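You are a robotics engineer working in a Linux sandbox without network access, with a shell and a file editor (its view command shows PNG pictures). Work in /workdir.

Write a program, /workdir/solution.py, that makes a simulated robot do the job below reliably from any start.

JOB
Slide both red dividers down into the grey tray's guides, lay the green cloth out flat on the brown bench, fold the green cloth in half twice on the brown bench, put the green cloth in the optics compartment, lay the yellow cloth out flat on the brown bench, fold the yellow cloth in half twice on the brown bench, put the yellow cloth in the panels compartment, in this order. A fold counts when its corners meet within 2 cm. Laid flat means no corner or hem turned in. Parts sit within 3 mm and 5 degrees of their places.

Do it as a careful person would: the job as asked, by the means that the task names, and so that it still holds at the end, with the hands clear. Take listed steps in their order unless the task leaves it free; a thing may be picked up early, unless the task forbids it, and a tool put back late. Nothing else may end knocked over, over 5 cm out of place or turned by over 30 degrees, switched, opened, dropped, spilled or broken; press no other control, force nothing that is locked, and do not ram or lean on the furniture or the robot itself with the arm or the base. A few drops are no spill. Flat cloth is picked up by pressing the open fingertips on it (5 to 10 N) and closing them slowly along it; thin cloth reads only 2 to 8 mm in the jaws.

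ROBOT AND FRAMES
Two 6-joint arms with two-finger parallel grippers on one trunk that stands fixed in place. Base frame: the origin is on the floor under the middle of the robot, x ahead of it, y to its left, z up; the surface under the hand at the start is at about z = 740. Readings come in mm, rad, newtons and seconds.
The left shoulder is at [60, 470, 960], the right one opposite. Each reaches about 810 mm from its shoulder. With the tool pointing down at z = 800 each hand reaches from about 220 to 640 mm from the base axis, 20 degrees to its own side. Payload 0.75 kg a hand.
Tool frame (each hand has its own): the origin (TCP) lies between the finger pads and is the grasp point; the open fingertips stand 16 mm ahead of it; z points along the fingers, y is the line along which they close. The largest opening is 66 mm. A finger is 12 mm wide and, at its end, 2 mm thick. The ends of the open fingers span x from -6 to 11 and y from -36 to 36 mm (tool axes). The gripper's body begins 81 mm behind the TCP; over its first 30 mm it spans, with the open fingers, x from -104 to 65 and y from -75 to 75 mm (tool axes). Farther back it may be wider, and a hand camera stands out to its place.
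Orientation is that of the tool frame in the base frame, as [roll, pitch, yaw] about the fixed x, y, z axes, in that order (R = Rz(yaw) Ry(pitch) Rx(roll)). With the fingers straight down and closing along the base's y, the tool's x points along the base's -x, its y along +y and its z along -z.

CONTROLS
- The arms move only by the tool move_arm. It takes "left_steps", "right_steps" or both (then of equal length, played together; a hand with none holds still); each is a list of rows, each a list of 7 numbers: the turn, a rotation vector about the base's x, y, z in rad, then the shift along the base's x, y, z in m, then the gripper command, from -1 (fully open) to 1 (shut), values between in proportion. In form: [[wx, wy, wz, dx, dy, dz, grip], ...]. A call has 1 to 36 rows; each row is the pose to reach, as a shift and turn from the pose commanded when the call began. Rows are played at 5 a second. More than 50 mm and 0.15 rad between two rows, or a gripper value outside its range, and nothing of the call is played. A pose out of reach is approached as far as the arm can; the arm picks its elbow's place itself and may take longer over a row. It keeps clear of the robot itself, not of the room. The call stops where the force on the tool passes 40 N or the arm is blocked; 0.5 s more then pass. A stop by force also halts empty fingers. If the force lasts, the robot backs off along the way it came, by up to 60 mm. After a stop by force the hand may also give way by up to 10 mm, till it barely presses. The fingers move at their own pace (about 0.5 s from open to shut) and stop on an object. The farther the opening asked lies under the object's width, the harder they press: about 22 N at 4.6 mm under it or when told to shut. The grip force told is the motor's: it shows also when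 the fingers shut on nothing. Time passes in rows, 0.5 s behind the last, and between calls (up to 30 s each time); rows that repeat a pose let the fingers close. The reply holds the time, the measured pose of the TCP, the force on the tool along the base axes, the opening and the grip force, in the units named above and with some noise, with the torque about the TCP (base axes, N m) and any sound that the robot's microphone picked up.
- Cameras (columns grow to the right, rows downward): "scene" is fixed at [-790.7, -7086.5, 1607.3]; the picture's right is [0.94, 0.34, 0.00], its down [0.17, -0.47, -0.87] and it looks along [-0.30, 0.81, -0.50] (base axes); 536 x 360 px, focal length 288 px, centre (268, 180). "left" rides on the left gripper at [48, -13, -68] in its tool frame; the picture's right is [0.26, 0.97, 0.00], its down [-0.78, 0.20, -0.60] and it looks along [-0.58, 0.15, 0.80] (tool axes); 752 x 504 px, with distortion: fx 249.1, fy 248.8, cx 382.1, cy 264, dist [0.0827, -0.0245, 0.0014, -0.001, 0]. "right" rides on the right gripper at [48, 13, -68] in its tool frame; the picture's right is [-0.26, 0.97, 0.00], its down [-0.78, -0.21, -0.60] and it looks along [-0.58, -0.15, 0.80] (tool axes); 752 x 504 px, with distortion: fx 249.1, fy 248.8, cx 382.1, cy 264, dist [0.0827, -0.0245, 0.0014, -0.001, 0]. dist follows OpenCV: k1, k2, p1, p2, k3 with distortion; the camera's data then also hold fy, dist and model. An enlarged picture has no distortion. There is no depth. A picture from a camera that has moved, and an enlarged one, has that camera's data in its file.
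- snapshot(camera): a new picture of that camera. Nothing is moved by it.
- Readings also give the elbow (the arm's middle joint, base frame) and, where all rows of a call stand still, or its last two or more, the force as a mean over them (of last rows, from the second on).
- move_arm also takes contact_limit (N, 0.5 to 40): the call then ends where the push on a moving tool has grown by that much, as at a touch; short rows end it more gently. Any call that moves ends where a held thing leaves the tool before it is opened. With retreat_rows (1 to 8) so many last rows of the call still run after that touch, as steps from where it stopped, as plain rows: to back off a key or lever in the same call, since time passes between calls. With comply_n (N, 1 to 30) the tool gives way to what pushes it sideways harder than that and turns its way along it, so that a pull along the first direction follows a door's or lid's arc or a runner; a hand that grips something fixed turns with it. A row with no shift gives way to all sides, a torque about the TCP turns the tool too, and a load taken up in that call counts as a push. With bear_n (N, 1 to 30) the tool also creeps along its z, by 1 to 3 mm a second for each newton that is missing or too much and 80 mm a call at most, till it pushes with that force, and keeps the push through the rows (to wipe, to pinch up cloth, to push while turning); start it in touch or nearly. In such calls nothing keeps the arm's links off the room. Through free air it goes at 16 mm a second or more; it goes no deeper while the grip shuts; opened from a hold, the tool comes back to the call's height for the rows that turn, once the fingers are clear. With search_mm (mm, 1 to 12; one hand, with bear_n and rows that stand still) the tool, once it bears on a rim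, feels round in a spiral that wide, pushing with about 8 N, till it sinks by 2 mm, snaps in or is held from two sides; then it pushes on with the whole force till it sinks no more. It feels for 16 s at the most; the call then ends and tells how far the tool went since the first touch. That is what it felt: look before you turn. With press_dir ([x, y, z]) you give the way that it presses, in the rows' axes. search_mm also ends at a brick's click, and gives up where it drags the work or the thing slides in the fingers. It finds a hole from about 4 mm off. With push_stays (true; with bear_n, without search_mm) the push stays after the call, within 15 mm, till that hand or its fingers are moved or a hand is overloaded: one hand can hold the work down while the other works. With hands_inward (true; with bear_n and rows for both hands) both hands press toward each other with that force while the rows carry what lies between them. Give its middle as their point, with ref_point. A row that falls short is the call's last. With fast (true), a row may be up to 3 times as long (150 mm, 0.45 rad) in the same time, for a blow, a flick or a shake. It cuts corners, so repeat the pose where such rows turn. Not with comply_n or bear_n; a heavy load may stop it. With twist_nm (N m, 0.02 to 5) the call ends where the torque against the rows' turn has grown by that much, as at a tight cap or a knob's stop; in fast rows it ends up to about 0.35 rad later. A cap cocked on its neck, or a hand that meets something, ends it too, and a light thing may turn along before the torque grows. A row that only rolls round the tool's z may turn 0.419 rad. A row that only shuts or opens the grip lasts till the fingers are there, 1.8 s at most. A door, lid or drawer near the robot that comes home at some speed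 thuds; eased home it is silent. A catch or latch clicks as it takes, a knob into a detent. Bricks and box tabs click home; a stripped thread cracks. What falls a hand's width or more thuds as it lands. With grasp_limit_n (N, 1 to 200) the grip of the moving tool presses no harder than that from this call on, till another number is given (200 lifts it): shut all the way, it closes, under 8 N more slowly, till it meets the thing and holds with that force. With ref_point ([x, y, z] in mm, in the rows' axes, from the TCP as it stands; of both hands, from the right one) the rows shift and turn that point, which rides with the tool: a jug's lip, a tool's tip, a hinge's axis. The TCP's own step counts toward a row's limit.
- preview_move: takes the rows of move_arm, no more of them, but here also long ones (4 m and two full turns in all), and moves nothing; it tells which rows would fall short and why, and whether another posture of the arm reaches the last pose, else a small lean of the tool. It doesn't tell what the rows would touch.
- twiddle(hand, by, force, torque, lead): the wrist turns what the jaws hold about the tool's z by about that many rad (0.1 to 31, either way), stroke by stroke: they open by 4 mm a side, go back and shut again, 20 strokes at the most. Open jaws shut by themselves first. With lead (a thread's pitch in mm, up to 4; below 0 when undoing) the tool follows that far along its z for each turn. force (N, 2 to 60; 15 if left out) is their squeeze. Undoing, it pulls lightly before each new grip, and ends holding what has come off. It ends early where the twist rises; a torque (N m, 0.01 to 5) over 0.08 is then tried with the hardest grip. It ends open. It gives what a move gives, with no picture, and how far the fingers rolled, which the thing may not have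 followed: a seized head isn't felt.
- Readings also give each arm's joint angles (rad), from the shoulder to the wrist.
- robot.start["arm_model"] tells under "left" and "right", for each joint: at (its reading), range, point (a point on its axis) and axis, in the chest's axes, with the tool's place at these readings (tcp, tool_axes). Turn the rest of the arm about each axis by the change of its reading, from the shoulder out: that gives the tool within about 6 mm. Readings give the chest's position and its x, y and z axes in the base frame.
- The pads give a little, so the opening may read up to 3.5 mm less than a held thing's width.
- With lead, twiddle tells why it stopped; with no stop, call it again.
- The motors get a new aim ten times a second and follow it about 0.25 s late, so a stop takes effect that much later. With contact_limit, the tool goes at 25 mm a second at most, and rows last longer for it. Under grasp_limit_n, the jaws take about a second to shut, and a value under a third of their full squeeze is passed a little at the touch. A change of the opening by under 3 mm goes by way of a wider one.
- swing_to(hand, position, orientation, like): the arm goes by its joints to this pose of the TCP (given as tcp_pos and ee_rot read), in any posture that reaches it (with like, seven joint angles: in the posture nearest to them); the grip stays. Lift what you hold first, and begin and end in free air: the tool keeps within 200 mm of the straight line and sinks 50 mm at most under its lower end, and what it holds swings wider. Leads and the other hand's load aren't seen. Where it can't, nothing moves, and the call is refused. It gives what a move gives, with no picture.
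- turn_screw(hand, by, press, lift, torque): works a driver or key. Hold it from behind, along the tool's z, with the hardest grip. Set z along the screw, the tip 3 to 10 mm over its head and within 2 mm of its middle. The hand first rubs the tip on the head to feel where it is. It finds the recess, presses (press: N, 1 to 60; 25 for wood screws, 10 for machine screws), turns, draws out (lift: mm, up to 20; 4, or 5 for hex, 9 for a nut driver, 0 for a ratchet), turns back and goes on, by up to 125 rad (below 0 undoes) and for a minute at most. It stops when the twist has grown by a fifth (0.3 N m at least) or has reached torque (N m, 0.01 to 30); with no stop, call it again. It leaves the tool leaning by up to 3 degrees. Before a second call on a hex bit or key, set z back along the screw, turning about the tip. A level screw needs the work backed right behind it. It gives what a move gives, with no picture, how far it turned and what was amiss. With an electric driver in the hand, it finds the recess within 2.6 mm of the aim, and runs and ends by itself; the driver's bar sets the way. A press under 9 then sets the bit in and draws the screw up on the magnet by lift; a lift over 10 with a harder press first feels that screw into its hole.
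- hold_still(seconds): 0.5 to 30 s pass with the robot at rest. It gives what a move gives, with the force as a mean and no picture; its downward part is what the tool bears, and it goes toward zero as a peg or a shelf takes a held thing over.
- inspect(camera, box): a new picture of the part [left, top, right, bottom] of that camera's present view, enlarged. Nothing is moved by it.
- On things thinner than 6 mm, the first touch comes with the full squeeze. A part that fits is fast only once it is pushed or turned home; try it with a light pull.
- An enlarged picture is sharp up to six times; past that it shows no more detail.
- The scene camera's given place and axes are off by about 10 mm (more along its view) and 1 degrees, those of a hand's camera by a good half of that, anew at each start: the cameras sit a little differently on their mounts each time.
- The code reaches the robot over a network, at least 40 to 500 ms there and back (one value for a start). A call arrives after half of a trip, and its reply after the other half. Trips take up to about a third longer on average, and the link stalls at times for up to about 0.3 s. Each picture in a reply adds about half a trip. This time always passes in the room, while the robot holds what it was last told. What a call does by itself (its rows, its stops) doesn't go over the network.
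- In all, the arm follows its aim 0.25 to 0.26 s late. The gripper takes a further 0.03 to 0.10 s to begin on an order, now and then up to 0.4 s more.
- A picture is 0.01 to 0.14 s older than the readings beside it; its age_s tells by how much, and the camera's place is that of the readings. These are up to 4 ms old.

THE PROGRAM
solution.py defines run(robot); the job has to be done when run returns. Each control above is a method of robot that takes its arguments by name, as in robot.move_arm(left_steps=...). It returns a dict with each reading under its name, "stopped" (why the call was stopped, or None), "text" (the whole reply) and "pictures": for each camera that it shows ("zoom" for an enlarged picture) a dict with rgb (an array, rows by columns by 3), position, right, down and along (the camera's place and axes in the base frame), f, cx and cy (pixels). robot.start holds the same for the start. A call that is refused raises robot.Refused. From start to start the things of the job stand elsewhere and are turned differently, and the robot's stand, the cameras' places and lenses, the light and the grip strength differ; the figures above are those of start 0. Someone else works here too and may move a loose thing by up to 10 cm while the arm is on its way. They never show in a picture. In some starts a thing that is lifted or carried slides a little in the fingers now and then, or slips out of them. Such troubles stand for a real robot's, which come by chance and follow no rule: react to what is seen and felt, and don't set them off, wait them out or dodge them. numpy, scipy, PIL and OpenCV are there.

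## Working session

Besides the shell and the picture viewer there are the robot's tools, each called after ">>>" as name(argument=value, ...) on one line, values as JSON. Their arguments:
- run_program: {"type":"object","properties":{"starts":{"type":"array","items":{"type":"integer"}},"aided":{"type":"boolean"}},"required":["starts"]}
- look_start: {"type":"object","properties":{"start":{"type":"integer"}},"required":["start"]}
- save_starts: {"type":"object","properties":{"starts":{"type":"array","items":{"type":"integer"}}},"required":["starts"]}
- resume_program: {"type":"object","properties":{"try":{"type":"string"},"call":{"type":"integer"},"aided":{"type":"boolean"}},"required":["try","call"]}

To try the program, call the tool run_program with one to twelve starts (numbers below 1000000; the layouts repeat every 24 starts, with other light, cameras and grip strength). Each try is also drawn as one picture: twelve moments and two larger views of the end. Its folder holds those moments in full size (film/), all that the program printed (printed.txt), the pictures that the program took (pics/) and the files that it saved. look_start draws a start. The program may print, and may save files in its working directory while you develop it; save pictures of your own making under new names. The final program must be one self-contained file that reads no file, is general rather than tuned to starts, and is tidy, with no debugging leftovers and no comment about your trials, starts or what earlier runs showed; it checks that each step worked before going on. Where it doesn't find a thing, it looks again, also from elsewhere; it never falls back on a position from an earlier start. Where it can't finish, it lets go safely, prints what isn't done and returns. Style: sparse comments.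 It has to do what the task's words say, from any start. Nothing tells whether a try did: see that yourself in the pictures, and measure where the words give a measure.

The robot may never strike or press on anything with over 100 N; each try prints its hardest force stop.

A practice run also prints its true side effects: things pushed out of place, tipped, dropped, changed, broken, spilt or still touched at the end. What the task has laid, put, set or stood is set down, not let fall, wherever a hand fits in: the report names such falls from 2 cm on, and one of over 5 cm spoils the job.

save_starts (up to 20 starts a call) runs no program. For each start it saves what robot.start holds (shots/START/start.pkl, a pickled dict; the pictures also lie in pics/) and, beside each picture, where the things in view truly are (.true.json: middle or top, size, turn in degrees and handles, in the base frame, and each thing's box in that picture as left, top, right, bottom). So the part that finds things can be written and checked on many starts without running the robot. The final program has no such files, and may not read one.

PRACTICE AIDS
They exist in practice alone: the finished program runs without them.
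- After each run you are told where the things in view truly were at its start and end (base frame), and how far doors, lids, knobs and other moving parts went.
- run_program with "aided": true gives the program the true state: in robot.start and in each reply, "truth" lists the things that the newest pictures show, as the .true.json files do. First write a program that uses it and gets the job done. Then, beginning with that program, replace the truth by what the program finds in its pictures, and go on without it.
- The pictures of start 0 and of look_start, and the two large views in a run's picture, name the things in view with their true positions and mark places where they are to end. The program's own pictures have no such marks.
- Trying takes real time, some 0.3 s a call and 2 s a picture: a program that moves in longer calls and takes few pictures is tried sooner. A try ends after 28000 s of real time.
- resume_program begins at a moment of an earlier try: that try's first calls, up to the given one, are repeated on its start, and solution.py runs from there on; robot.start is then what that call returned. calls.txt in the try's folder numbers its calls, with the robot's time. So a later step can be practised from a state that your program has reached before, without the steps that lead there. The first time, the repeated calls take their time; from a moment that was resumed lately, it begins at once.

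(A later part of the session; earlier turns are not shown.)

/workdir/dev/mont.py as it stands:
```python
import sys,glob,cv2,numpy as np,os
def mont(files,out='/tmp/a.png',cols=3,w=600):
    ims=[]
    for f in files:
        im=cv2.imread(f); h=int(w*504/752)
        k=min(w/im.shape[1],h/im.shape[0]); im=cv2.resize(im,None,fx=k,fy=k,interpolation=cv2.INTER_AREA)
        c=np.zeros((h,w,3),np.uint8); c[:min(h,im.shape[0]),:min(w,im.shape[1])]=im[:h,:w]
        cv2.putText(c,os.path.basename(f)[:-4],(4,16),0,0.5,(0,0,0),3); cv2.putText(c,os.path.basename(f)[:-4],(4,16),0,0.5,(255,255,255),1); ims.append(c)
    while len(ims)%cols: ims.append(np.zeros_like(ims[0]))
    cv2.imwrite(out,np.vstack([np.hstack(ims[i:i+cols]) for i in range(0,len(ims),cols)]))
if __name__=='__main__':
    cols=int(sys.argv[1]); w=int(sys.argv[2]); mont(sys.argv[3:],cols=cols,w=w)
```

```bash
cd /workdir && ls runs/015_start0/d_* | sed -n 8,16p | xargs -n1 basename | tr '\n' ' '; python3 dev/mont.py 3 660 runs/015_start0/d_0054_box.jpg runs/015_start0/d_0059_box.jpg runs/015_start14/d_0035_box.jpg runs/015_start14/d_0040_box.jpg runs/015_start7/d_0045_box.jpg runs/015_start16/d_0051_box.jpg
```

```text
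d_0048_box.jpg d_0052_box.jpg d_0054_box.jpg d_0056_box.jpg d_0059_box.jpg d_0061_box.jpg d_0063_box.jpg d_0065_box.jpg d_0068_box.jpg 
```

View /tmp/a.png

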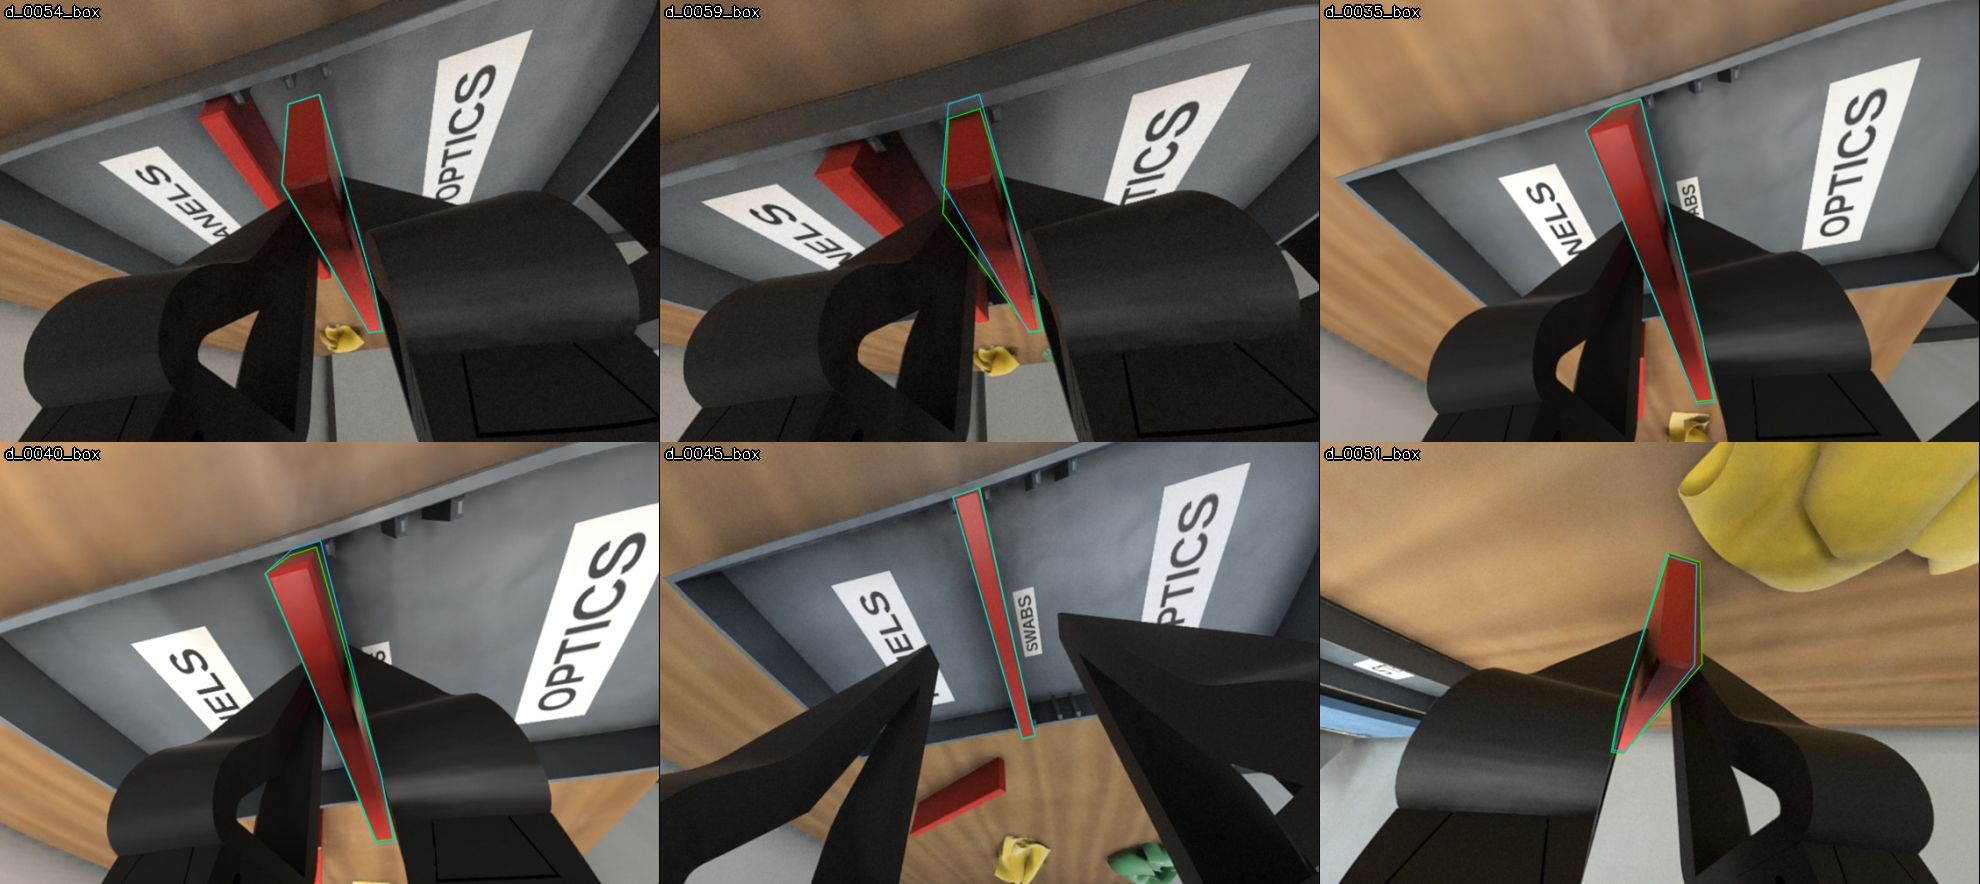

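```bash
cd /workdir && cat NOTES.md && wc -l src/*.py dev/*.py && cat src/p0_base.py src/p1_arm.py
```

```text
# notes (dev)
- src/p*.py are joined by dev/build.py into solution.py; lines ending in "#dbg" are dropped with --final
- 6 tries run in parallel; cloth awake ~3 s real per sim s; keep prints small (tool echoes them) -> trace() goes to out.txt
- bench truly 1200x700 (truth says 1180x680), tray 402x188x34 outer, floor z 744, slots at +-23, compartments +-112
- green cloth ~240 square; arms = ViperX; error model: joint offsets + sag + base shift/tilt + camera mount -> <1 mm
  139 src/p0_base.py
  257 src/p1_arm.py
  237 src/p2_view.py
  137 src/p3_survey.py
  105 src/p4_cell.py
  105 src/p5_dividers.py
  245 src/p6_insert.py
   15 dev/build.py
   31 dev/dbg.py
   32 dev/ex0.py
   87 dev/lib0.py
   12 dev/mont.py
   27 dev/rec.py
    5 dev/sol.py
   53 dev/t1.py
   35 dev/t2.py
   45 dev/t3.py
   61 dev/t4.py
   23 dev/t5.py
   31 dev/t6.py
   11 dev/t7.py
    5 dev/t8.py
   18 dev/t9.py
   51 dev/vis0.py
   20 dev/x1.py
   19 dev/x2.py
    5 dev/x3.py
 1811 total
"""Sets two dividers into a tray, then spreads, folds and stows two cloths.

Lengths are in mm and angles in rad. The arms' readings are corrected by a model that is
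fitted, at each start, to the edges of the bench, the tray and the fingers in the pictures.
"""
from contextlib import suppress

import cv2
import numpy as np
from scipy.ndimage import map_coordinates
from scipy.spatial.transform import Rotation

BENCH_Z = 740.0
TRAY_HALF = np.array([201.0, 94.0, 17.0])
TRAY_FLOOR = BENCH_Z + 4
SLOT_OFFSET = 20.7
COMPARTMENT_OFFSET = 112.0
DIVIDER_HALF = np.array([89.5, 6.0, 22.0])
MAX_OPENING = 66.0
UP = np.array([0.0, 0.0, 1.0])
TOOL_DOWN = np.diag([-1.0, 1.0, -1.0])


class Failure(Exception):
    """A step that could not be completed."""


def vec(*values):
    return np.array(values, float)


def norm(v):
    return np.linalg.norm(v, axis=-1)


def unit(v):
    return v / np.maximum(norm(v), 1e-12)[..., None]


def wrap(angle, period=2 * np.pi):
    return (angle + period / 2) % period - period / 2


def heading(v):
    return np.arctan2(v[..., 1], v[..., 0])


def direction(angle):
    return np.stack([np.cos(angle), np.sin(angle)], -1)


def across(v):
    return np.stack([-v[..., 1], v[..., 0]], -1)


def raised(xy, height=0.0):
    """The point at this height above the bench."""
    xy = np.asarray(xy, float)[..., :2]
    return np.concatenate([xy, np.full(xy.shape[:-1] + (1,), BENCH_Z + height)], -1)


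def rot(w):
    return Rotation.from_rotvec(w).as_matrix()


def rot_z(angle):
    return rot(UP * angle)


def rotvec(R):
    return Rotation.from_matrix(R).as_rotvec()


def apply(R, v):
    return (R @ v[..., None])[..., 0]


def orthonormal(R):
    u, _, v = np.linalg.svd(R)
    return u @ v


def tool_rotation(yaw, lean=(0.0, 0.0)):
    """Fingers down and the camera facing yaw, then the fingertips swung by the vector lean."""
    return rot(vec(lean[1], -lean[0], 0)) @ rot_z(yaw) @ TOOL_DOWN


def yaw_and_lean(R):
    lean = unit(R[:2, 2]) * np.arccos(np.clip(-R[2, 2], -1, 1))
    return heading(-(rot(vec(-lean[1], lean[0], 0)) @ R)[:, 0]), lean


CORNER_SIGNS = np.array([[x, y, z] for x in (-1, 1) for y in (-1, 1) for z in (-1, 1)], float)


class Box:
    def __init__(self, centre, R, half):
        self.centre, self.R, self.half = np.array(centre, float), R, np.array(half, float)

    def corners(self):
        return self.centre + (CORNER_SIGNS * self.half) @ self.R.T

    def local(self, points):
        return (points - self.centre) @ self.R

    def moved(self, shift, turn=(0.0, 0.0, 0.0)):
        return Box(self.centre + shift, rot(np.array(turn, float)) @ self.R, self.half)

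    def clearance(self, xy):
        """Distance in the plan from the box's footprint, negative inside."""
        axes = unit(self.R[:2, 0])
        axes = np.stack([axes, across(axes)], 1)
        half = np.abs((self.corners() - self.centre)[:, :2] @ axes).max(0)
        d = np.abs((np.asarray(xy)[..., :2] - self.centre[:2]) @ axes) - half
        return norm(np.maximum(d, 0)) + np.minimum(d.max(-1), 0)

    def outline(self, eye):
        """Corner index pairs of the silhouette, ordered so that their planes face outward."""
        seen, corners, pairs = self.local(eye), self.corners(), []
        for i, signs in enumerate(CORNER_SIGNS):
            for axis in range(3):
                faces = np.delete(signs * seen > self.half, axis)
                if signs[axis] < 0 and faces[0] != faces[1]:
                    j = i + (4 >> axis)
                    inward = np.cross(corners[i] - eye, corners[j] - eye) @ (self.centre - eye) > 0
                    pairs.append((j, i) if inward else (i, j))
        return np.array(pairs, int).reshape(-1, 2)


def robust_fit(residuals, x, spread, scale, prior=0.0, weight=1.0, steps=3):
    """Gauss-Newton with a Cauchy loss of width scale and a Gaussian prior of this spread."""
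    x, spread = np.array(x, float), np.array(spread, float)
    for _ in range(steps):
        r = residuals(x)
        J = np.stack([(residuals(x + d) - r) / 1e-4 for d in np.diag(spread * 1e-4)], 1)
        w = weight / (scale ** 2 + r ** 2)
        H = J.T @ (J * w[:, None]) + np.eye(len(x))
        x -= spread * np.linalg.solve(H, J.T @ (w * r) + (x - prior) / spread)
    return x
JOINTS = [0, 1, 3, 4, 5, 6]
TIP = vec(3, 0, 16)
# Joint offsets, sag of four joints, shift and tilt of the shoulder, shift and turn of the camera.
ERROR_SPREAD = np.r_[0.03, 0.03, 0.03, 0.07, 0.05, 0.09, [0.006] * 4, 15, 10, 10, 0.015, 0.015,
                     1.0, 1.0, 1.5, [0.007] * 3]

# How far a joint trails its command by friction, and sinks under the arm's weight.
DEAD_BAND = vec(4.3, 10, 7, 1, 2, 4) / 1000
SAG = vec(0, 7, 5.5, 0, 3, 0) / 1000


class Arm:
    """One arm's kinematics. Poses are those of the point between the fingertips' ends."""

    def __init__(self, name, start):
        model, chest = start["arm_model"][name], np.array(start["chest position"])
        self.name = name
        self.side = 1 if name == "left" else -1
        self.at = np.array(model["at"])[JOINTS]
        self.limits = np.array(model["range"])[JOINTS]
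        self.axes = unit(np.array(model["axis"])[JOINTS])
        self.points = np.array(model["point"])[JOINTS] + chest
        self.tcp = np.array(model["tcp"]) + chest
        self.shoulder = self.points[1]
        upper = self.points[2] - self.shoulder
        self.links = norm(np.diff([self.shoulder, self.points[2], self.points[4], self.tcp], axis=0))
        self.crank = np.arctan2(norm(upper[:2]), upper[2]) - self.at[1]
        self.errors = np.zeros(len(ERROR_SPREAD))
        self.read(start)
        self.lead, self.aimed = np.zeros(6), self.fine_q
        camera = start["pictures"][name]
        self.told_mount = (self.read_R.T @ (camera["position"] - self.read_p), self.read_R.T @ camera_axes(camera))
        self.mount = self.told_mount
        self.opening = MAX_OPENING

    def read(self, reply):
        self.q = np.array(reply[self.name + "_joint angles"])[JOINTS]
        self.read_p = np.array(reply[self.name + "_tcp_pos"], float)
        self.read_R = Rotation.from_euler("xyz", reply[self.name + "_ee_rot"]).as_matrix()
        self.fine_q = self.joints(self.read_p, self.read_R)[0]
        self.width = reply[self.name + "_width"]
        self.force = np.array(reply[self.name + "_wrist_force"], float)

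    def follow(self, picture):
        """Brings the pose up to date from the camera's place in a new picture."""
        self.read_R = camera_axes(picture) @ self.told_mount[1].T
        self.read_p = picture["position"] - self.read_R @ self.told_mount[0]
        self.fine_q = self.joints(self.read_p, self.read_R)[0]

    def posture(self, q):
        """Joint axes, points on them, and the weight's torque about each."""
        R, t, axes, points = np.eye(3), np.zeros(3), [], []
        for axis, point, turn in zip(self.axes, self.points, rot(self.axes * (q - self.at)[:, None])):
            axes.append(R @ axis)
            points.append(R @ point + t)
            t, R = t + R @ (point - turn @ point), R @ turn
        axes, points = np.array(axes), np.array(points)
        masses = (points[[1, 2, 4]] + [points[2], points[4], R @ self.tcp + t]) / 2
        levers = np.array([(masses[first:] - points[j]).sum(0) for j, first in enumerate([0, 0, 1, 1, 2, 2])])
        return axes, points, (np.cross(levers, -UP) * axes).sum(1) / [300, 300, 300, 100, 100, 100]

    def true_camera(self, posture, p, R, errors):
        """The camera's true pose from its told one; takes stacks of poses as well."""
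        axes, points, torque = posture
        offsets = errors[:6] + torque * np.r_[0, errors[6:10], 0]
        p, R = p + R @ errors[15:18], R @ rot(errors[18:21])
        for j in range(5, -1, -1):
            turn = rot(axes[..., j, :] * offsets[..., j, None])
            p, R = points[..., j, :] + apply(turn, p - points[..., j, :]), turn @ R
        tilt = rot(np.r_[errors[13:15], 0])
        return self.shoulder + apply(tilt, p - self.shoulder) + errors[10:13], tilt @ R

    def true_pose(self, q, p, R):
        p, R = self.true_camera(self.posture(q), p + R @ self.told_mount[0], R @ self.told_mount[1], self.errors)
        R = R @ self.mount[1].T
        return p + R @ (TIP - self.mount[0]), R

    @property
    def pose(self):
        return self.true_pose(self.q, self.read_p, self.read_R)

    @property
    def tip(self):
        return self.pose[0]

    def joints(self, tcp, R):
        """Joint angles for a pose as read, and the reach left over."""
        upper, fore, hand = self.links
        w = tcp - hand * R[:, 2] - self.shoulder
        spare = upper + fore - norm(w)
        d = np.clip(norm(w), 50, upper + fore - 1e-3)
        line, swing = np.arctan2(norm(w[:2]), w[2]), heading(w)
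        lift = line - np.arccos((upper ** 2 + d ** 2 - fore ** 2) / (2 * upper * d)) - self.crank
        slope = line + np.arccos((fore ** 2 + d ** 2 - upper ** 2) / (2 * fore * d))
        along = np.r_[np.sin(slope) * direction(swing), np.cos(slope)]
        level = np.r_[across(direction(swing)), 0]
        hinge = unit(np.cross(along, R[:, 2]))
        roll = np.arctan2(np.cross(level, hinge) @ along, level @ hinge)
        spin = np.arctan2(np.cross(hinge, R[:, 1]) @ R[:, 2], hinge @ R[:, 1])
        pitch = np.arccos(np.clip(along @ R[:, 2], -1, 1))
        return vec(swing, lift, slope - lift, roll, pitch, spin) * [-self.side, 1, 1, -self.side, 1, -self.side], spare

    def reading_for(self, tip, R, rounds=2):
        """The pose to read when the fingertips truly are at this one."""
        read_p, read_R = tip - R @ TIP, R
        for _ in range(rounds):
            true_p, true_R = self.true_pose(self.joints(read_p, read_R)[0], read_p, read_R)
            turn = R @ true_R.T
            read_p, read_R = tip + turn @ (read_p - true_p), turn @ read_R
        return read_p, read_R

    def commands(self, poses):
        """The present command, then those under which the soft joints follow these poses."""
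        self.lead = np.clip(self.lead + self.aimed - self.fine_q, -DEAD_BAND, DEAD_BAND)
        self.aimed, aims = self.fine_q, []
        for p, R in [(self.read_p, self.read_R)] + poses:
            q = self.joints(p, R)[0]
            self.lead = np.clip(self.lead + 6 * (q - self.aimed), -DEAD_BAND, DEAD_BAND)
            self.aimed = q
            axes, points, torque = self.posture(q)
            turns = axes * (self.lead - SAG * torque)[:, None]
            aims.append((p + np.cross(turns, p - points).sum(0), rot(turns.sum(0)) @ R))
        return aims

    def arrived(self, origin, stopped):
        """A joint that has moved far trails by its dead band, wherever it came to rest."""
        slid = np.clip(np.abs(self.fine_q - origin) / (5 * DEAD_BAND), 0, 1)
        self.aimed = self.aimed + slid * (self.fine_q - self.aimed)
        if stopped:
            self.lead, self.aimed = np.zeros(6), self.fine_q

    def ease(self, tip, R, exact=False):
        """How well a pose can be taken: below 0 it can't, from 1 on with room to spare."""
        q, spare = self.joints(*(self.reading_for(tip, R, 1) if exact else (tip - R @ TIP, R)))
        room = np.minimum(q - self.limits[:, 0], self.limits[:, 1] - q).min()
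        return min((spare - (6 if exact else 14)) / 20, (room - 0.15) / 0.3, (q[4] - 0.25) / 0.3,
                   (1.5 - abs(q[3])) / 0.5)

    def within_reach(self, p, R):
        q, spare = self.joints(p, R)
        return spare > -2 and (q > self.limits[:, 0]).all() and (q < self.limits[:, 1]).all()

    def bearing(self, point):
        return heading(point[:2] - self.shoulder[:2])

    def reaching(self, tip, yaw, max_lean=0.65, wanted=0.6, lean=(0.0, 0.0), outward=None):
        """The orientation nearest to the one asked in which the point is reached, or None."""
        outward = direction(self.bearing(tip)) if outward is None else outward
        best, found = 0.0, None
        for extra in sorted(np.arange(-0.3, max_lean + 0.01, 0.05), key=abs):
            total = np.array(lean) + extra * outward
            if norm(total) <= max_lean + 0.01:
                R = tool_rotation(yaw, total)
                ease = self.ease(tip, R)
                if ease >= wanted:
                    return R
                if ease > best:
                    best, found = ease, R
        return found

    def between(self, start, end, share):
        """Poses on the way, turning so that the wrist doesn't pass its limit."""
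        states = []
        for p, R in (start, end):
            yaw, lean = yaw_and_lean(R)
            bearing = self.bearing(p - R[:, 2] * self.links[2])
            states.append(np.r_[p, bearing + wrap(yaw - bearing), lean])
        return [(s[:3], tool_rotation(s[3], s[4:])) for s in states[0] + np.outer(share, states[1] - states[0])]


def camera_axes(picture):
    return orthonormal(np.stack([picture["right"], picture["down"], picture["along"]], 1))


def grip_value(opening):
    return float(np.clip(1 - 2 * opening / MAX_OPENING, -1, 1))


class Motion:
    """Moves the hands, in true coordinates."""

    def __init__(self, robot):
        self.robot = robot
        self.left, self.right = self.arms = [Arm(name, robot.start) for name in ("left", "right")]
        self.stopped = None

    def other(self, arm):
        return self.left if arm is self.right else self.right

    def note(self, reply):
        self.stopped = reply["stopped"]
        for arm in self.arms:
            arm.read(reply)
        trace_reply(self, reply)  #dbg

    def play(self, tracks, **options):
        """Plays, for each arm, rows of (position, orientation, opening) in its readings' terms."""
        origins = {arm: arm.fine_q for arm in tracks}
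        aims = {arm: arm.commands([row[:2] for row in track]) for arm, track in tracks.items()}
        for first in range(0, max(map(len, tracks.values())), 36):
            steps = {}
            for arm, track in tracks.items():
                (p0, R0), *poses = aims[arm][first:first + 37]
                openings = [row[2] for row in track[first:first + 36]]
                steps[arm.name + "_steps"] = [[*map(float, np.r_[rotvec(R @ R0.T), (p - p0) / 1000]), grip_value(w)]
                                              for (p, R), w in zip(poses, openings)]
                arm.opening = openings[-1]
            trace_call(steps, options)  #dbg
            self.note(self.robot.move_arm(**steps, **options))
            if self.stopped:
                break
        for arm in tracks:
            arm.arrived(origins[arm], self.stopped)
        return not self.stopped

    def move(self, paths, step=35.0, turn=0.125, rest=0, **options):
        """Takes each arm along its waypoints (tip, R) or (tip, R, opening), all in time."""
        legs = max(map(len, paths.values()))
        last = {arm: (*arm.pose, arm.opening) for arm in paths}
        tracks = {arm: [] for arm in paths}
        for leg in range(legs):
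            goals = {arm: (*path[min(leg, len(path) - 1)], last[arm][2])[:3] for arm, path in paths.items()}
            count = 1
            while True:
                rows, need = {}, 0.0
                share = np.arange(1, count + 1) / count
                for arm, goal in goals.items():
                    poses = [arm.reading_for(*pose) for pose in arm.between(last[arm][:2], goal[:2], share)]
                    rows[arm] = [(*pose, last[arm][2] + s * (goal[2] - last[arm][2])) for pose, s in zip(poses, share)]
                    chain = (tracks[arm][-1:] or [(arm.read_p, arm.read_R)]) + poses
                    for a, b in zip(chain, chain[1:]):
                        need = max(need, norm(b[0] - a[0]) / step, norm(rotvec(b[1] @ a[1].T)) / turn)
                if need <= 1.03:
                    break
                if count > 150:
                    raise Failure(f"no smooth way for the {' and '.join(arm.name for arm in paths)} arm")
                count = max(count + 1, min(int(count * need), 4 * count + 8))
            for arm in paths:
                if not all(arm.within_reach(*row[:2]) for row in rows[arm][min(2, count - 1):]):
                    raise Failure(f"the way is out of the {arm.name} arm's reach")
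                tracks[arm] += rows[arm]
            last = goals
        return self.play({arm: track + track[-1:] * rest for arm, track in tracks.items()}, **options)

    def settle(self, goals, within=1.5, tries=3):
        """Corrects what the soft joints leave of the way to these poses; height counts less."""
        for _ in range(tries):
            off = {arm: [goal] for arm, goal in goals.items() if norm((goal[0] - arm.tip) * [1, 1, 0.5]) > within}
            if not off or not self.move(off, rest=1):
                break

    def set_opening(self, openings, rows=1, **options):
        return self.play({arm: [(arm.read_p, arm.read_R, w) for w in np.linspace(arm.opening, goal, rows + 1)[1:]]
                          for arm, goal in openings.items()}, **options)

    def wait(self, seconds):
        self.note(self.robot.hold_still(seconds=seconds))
```

```bash
cd /workdir && cat src/p2_view.py src/p4_cell.py
```

```text
# Silhouette edges of the finger on the tool's +y side, with the jaws shut.
FINGER_EDGES = np.array([[[17.2, 22.2, -30], [8.1, 1.9, 16]],
                         [[8.1, 0, 16], [-1.8, 0, 16]],
                         [[-1.8, 0, 16], [-22.2, 5.7, -40]]])
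FINGER_PARTS = [np.array([[8.1, 0, 16], [8.1, 2, 16], [-1.8, 0, 16], [17.2, 22.2, -30], [17, 5, -30],
                          [-22.2, 5.7, -40], [-20, 25, -40]]),
                np.array([[15, 5, -22], [16, 20, -24], [21, 6, -33], [21, 28, -33], [26, 7, -44], [26, 36, -44],
                          [26, 7, -56], [26, 38, -56], [-22.2, 5.7, -40], [-34, 8, -70], [-30, 40, -70]], float)]


def sample(image, pixels):
    x = np.clip(np.rint(pixels[..., 0]), 0, image.shape[1] - 1).astype(int)
    y = np.clip(np.rint(pixels[..., 1]), 0, image.shape[0] - 1).astype(int)
    return image[y, x]


def disc(radius):
    return cv2.getStructuringElement(cv2.MORPH_ELLIPSE, (2 * int(radius) + 1,) * 2)


def grown(mask, radius):
    return cv2.dilate(mask.astype(np.uint8), disc(radius)) > 0


def shrunk(mask, radius):
    return cv2.erode(mask.astype(np.uint8), disc(radius)) > 0


def opened(mask, radius):
    return grown(shrunk(mask, radius), radius)


def blobs(mask, least=1):
    """The connected parts of a mask, the largest first."""
    count, labels, stats, _ = cv2.connectedComponentsWithStats(mask.astype(np.uint8))
    order = sorted(range(1, count), key=lambda i: -stats[i, cv2.CC_STAT_AREA])
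    return [labels == i for i in order[:12] if stats[i, cv2.CC_STAT_AREA] >= least]


def contours(mask, mode=cv2.RETR_LIST):
    return [c[:, 0].astype(float) for c in cv2.findContours(mask.astype(np.uint8), mode, cv2.CHAIN_APPROX_NONE)[0]]


def edge_points(mask, strength, stride):
    """Sub-pixel points on the straighter parts of a mask's outline, and their outward normals."""
    points, normals = [np.zeros((0, 2))], [np.zeros((0, 2))]
    for contour in contours(mask):
        if len(contour) >= 30:
            tangent = np.roll(contour, -4, 0) - np.roll(contour, 4, 0)
            keep = (norm(tangent) > 6.5) & (contour > 5).all(1) & (contour < np.array(mask.shape[::-1]) - 6).all(1)
            points.append(contour[keep][::stride])
            normals.append(across(unit(tangent))[keep][::stride])
    points, normals = np.vstack(points), np.vstack(normals)
    offsets = np.arange(-4, 4.1, 0.5)
    probes = points[:, None] + normals[:, None] * offsets[:, None]
    drop = np.maximum(-np.diff(map_coordinates(strength, [probes[..., 1], probes[..., 0]], order=1)), 0)
    drop = np.maximum(drop - 0.4 * drop.max(1, keepdims=True), 0) + 1e-9
    return points + normals * (drop @ (offsets[:-1] + 0.25) / drop.sum(1))[:, None], normals


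def finger_segments(width):
    near = FINGER_EDGES + [0, width / 2, 0]
    return np.concatenate([near, (near * [1, -1, 1])[:, ::-1]])


class Edges:
    """Edge points as rays in the camera's frame, each with the normal of its edge."""

    def __init__(self, rays, normals):
        self.rays, self.normals = rays, normals

    def misses(self, segments, p, R):
        a, b = (segments[:, 0] - p) @ R, (segments[:, 1] - p) @ R
        planes = unit(np.cross(a, b))
        beside = (self.rays @ np.cross(planes, a).T > 0) & (self.rays @ np.cross(b, planes).T > 0)
        return np.where(beside & (self.normals @ planes.T > 0.85), np.abs(self.rays @ planes.T), np.inf)

    def match(self, segments, p, R, tolerance):
        """The rays that lie near one of the projected segments, and which one each does."""
        misses = self.misses(segments, p, R)
        near = misses.min(1) < tolerance
        return self.rays[near], misses.argmin(1)[near]

    def without(self, segments, p, R, tolerance):
        far = self.misses(segments, p, R).min(1) >= tolerance
        return Edges(self.rays[far], self.normals[far])


def edge_misses(rays, which, segments, p, R):
    return (rays * (unit(np.cross(segments[:, 0] - p, segments[:, 1] - p)) @ R)[which]).sum(1)


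def evened(which, most=10):
    """Weights that keep a long edge from counting for more than a few points."""
    return np.minimum(1, most / np.bincount(which, minlength=1)[which])


def fit_box(box, sights, spread, tolerances, hollow=False):
    """Fits a box to (edges, p, R) sights; spread is that of its shifts and turns in its own axes.

    With hollow, the edges are those of the background, and face into the box.
    """
    def placed(x):
        return box.moved(box.R @ x[:3], box.R @ x[3:])

    x, matches = np.zeros(6), []
    for tolerance in tolerances:
        now, matches = placed(x), []
        for edges, p, R in sights:
            outline = now.outline(p)[:, ::-1 if hollow else 1]
            matches.append((*edges.match(now.corners()[outline], p, R, tolerance), outline, p, R))

        def residuals(y):
            corners = placed(y).corners()
            return np.concatenate([edge_misses(rays, which, corners[outline], p, R)
                                   for rays, which, outline, p, R in matches])

        x = robust_fit(residuals, x, spread, tolerance / 4, steps=2,
                       weight=np.concatenate([evened(match[1], 6) for match in matches]))
    return placed(x), np.concatenate([np.bincount(match[1], minlength=6) for match in matches])


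class View:
    """A hand camera's picture with its true pose."""

    def __init__(self, picture, arm):
        self.arm, self.rgb, self.width = arm, picture["rgb"], arm.width
        self.K = np.array([[picture["f"], 0, picture["cx"]], [0, picture.get("fy", picture["f"]), picture["cy"]],
                           [0, 0, 1.0]])
        self.dist = np.array(picture.get("dist", np.zeros(5)), float)
        self.told = np.array(picture["position"], float), camera_axes(picture)
        self.posture = arm.posture(arm.q)
        self.known_masks = None
        self.place()

    def place(self):
        self.p, self.R = self.arm.true_camera(self.posture, *self.told, self.arm.errors)

    def colours(self):
        """The smoothed picture, its log red/green and green/blue ratios, and its brightness."""
        image = cv2.GaussianBlur(self.rgb.astype(np.float32), (0, 0), 0.9) + 4
        return image, np.log(image[..., 0] / image[..., 1]), np.log(image[..., 1] / image[..., 2]), image.max(2)

    def rays(self, pixels):
        if not len(pixels):
            return np.zeros((0, 3))
        flat = cv2.undistortPointsIter(np.array(pixels, float).reshape(-1, 1, 2), self.K, self.dist, None, None,
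                                       (3, 30, 1e-6))[:, 0]
        return unit(np.c_[flat, np.ones(len(flat))])

    def pixels(self, local):
        depth = np.maximum(local[..., 2], 1e-3)
        x, y = local[..., 0] / depth, local[..., 1] / depth
        r = np.minimum(x * x + y * y, 3.6)
        k1, k2, p1, p2, k3 = self.dist
        bent = np.stack([x * k + 2 * p1 * x * y + p2 * (r + 2 * x * x), y * k + p1 * (r + 2 * y * y) + 2 * p2 * x * y], -1)
        return bent * np.diag(self.K)[:2] + self.K[:2, 2]

    def project(self, points):
        return self.pixels((points - self.p) @ self.R)

    def shows(self, pixels, margin=2):
        return ((pixels >= margin) & (pixels <= np.array(self.rgb.shape[1::-1]) - 1 - margin)).all(-1)

    def on_plane(self, pixels, height=0.0):
        rays = self.rays(pixels) @ self.R.T
        return self.p + rays * ((BENCH_Z + height - self.p[2]) / np.minimum(rays[:, 2], -1e-3))[:, None]

    def fingers(self, margin=3):
        mask = np.zeros(self.rgb.shape[:2], np.uint8)
        p, R = self.arm.mount
        for side in (1, -1):
            for part in FINGER_PARTS:
                local = ((part + [0, self.width / 2, 0]) * [1, side, 1] - p) @ R
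                local[:, 2] = np.maximum(local[:, 2], 3)
                hull = cv2.convexHull((local[:, :2] / local[:, 2:]).astype(np.float32))[:, 0]
                rim = np.linspace(hull, np.roll(hull, -1, 0), 12, axis=1).reshape(-1, 2)
                cv2.fillPoly(mask, [np.rint(self.pixels(np.c_[rim, np.ones(len(rim))])).astype(np.int32)], 1)
        return grown(mask, margin)

    def masks(self):
        """Where the picture shows each of the things, told by colour."""
        if self.known_masks:
            return self.known_masks
        _, u, v, value = self.colours()
        free = ~self.fingers(1)
        wood = (u > 0.07) & (u < 0.5) & (v > 0.09) & (v - 1.6 * u < 0.22) & (value > 45) & free
        masks = {"wood": wood,
                 "red": (u > 0.55) & (v < 0.6 * u) & (value > 35),
                 "green": (u < -0.12) & (v > 0.08) & (value > 25),
                 "yellow": (v - 1.6 * u > 0.27) & (u > -0.08) & (v > 0.35) & (value > 50)}
        masks = {name: opened(mask, 1) for name, mask in masks.items()}
        masks["grey"] = (np.abs(u) < 0.2) & (u < 0.1) & (v < 0.15) & free
        self.known_masks = masks
        return masks

    def edges(self, points, normals):
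        rays = self.rays(points)
        planes = unit(np.cross(rays, self.rays(points + across(normals)) - rays))
        return Edges(rays, planes * np.sign(((self.rays(points + normals) - rays) * planes).sum(1))[:, None])

    def wood_edges(self):
        image, masks = self.colours()[0], self.masks()
        points, normals = edge_points(masks["wood"], image[..., 0] - image[..., 2], 4)
        outside = points + 4 * normals
        keep = sample(masks["grey"], outside) & ~sample(self.fingers(5), outside)
        return self.edges(points[keep], normals[keep])


class Plan:
    """A grid over the bench, seen from above."""

    def __init__(self, centre, reach, cell):
        self.cell = cell
        self.origin = np.array(centre[:2], float) - reach
        x, y = (np.arange(int(n)) * cell for n in np.broadcast_to(reach, 2) * 2 / cell + 1)
        self.xy = self.origin + np.stack(np.meshgrid(x, y), -1)

    def lookup(self, view, height=0.0):
        """A function that lays a picture's mask onto the grid at this height."""
        pixels = view.project(raised(self.xy, height))
        inside = view.shows(pixels)
        return lambda mask: sample(mask, pixels) & inside

    def world(self, cells):
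        return self.origin + np.asarray(cells) * self.cell

    def cells(self, xy):
        return (np.asarray(xy)[..., :2] - self.origin) / self.cell


def rectangle(xy):
    """Centre, heading of the long side and half sizes of the tightest rectangle."""
    centre, size, angle = cv2.minAreaRect(xy.astype(np.float32))
    yaw = np.radians(angle) + (np.pi / 2 if size[1] > size[0] else 0)
    return np.array(centre, float), wrap(yaw, np.pi), np.sort(size)[::-1] / 2
TRAVEL_HEIGHT = 110.0


def survey_pose(arm, x, y, z, yaw, lean):
    tip = vec(x, y * arm.side, z)
    bearing = arm.bearing(tip)
    return tip, tool_rotation(bearing + arm.side * yaw, lean * direction(bearing))


class Cell(Motion):
    """The robot at its bench: looking, and getting about safely."""

    def __init__(self, robot):
        super().__init__(robot)
        self.scene = None

    def snap(self, arm, around=None):
        """A picture of the arm's camera; given points, only the part that holds them, enlarged."""
        box = None
        if around is not None:
            blank = View(self.robot.start["pictures"][arm.name], arm)
            blank.told = arm.read_p + arm.read_R @ arm.told_mount[0], arm.read_R @ arm.told_mount[1]
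            blank.place()
            pixels, size = blank.project(around), np.array(blank.rgb.shape[1::-1])
            zoom = np.clip((size / np.ptp(pixels, axis=0)).min(), 1, 5)
            corner = np.clip((pixels.min(0) + pixels.max(0) - size / zoom) / 2, 0, size - size / zoom)
            box = [int(c) for c in np.r_[corner, corner + size / zoom]] if zoom > 1.3 else None
        reply = self.robot.inspect(camera=arm.name, box=box) if box else self.robot.snapshot(camera=arm.name)
        if not box:
            arm.follow(reply["pictures"][arm.name])
        view = View(reply["pictures"]["zoom" if box else arm.name], arm)
        trace_view(view, reply, "zoom" if box else "snap")  #dbg
        return view

    def survey(self):
        """Looks round from several postures and fits the scene and the arms' errors."""
        views = []
        for shift in (0.0, 0.3):
            for x, y, z, yaw, lean in SURVEY_POSES:
                self.move({arm: [survey_pose(arm, x, y, z, yaw - shift, lean)] for arm in self.arms}, rest=1)
                views += [self.snap(arm) for arm in self.arms]
            try:
                self.scene = Scene(self.arms, views)
            except Failure as failure:
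                print(failure)
                continue
            if self.scene.misfit < 0.0015 and self.scene.support > 0.6:
                for view in views:
                    view.place()
                return views
        raise Failure("the bench and the tray couldn't be measured")

    def rest_pose(self, arm):
        tip = vec(330, 330 * arm.side, BENCH_Z + 240)
        return tip, tool_rotation(arm.bearing(tip))

    def route(self, arm, tip, R, *opening, height=TRAVEL_HEIGHT):
        """Waypoints that rise to a safe height, cross, and come down to the pose."""
        here, now = arm.pose
        path, level = [], BENCH_Z + height
        if norm(tip[:2] - here[:2]) > 40 or norm(rotvec(R @ now.T)) > 0.5:
            if here[2] < level - 10:
                path.append((raised(here, height), now))
            if tip[2] < level - 10:
                path.append((raised(tip, height), R, *opening))
        return path + [(tip, R, *opening)]

    def go(self, goals, height=TRAVEL_HEIGHT, **options):
        routes = {arm: self.route(arm, *goal, height=height) for arm, goal in goals.items()}
        if not self.move(routes, **options):
            trace("go stopped")  #dbg
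            self.move({arm: [(arm.tip + 30 * UP, arm.pose[1])] for arm in goals})
            if not self.move({arm: self.route(arm, *goal, height=height + 30) for arm, goal in goals.items()}, **options):
                raise Failure("an arm is blocked on its way")

    def viewpoint(self, arm, target, height=400.0, back=150.0, swing=0.0):
        """A pose with the camera this high and about this far back, the target clear of the fingers."""
        sight = unit(vec(-0.4, 0.11 * arm.side, 0.9))
        for extra in range(0, 500, 20):
            way = direction(arm.bearing(target) + swing)
            eye = raised(target[:2] - way * (back + extra), height)
            pitch = np.arctan2(back + extra, eye[2] - target[2]) - np.arctan2(-sight[0], sight[2])
            R = tool_rotation(heading(way), pitch * way) @ rot(vec(np.arcsin(sight[1]), 0, 0))
            tip = eye + R @ (TIP - arm.mount[0])
            if arm.ease(tip, R) > 0.3:
                return tip, R
            if norm(eye[:2] - arm.shoulder[:2]) < 330:
                break
        return self.rest_pose(arm)

    def let_go(self):
        """Opens both hands where they are and draws them up and back."""
        for arm in self.arms:
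            if arm.opening < 25:
                self.set_opening({arm: 28}, rows=2)
        self.go({arm: (*self.rest_pose(arm), MAX_OPENING) for arm in self.arms})

    def look_round(self):
        """Pictures of the whole working part of the bench."""
        views = []
        for x, y, z, yaw, lean in (SURVEY_POSES[i] for i in (0, 4, 7, 8)):
            self.go({arm: survey_pose(arm, x, y, z, yaw, lean) + (MAX_OPENING,) for arm in self.arms}, rest=1)
            views += [self.snap(arm) for arm in self.arms]
        self.scene.track_tray(views, self.scene.sketch_tray(views))
        return views
```

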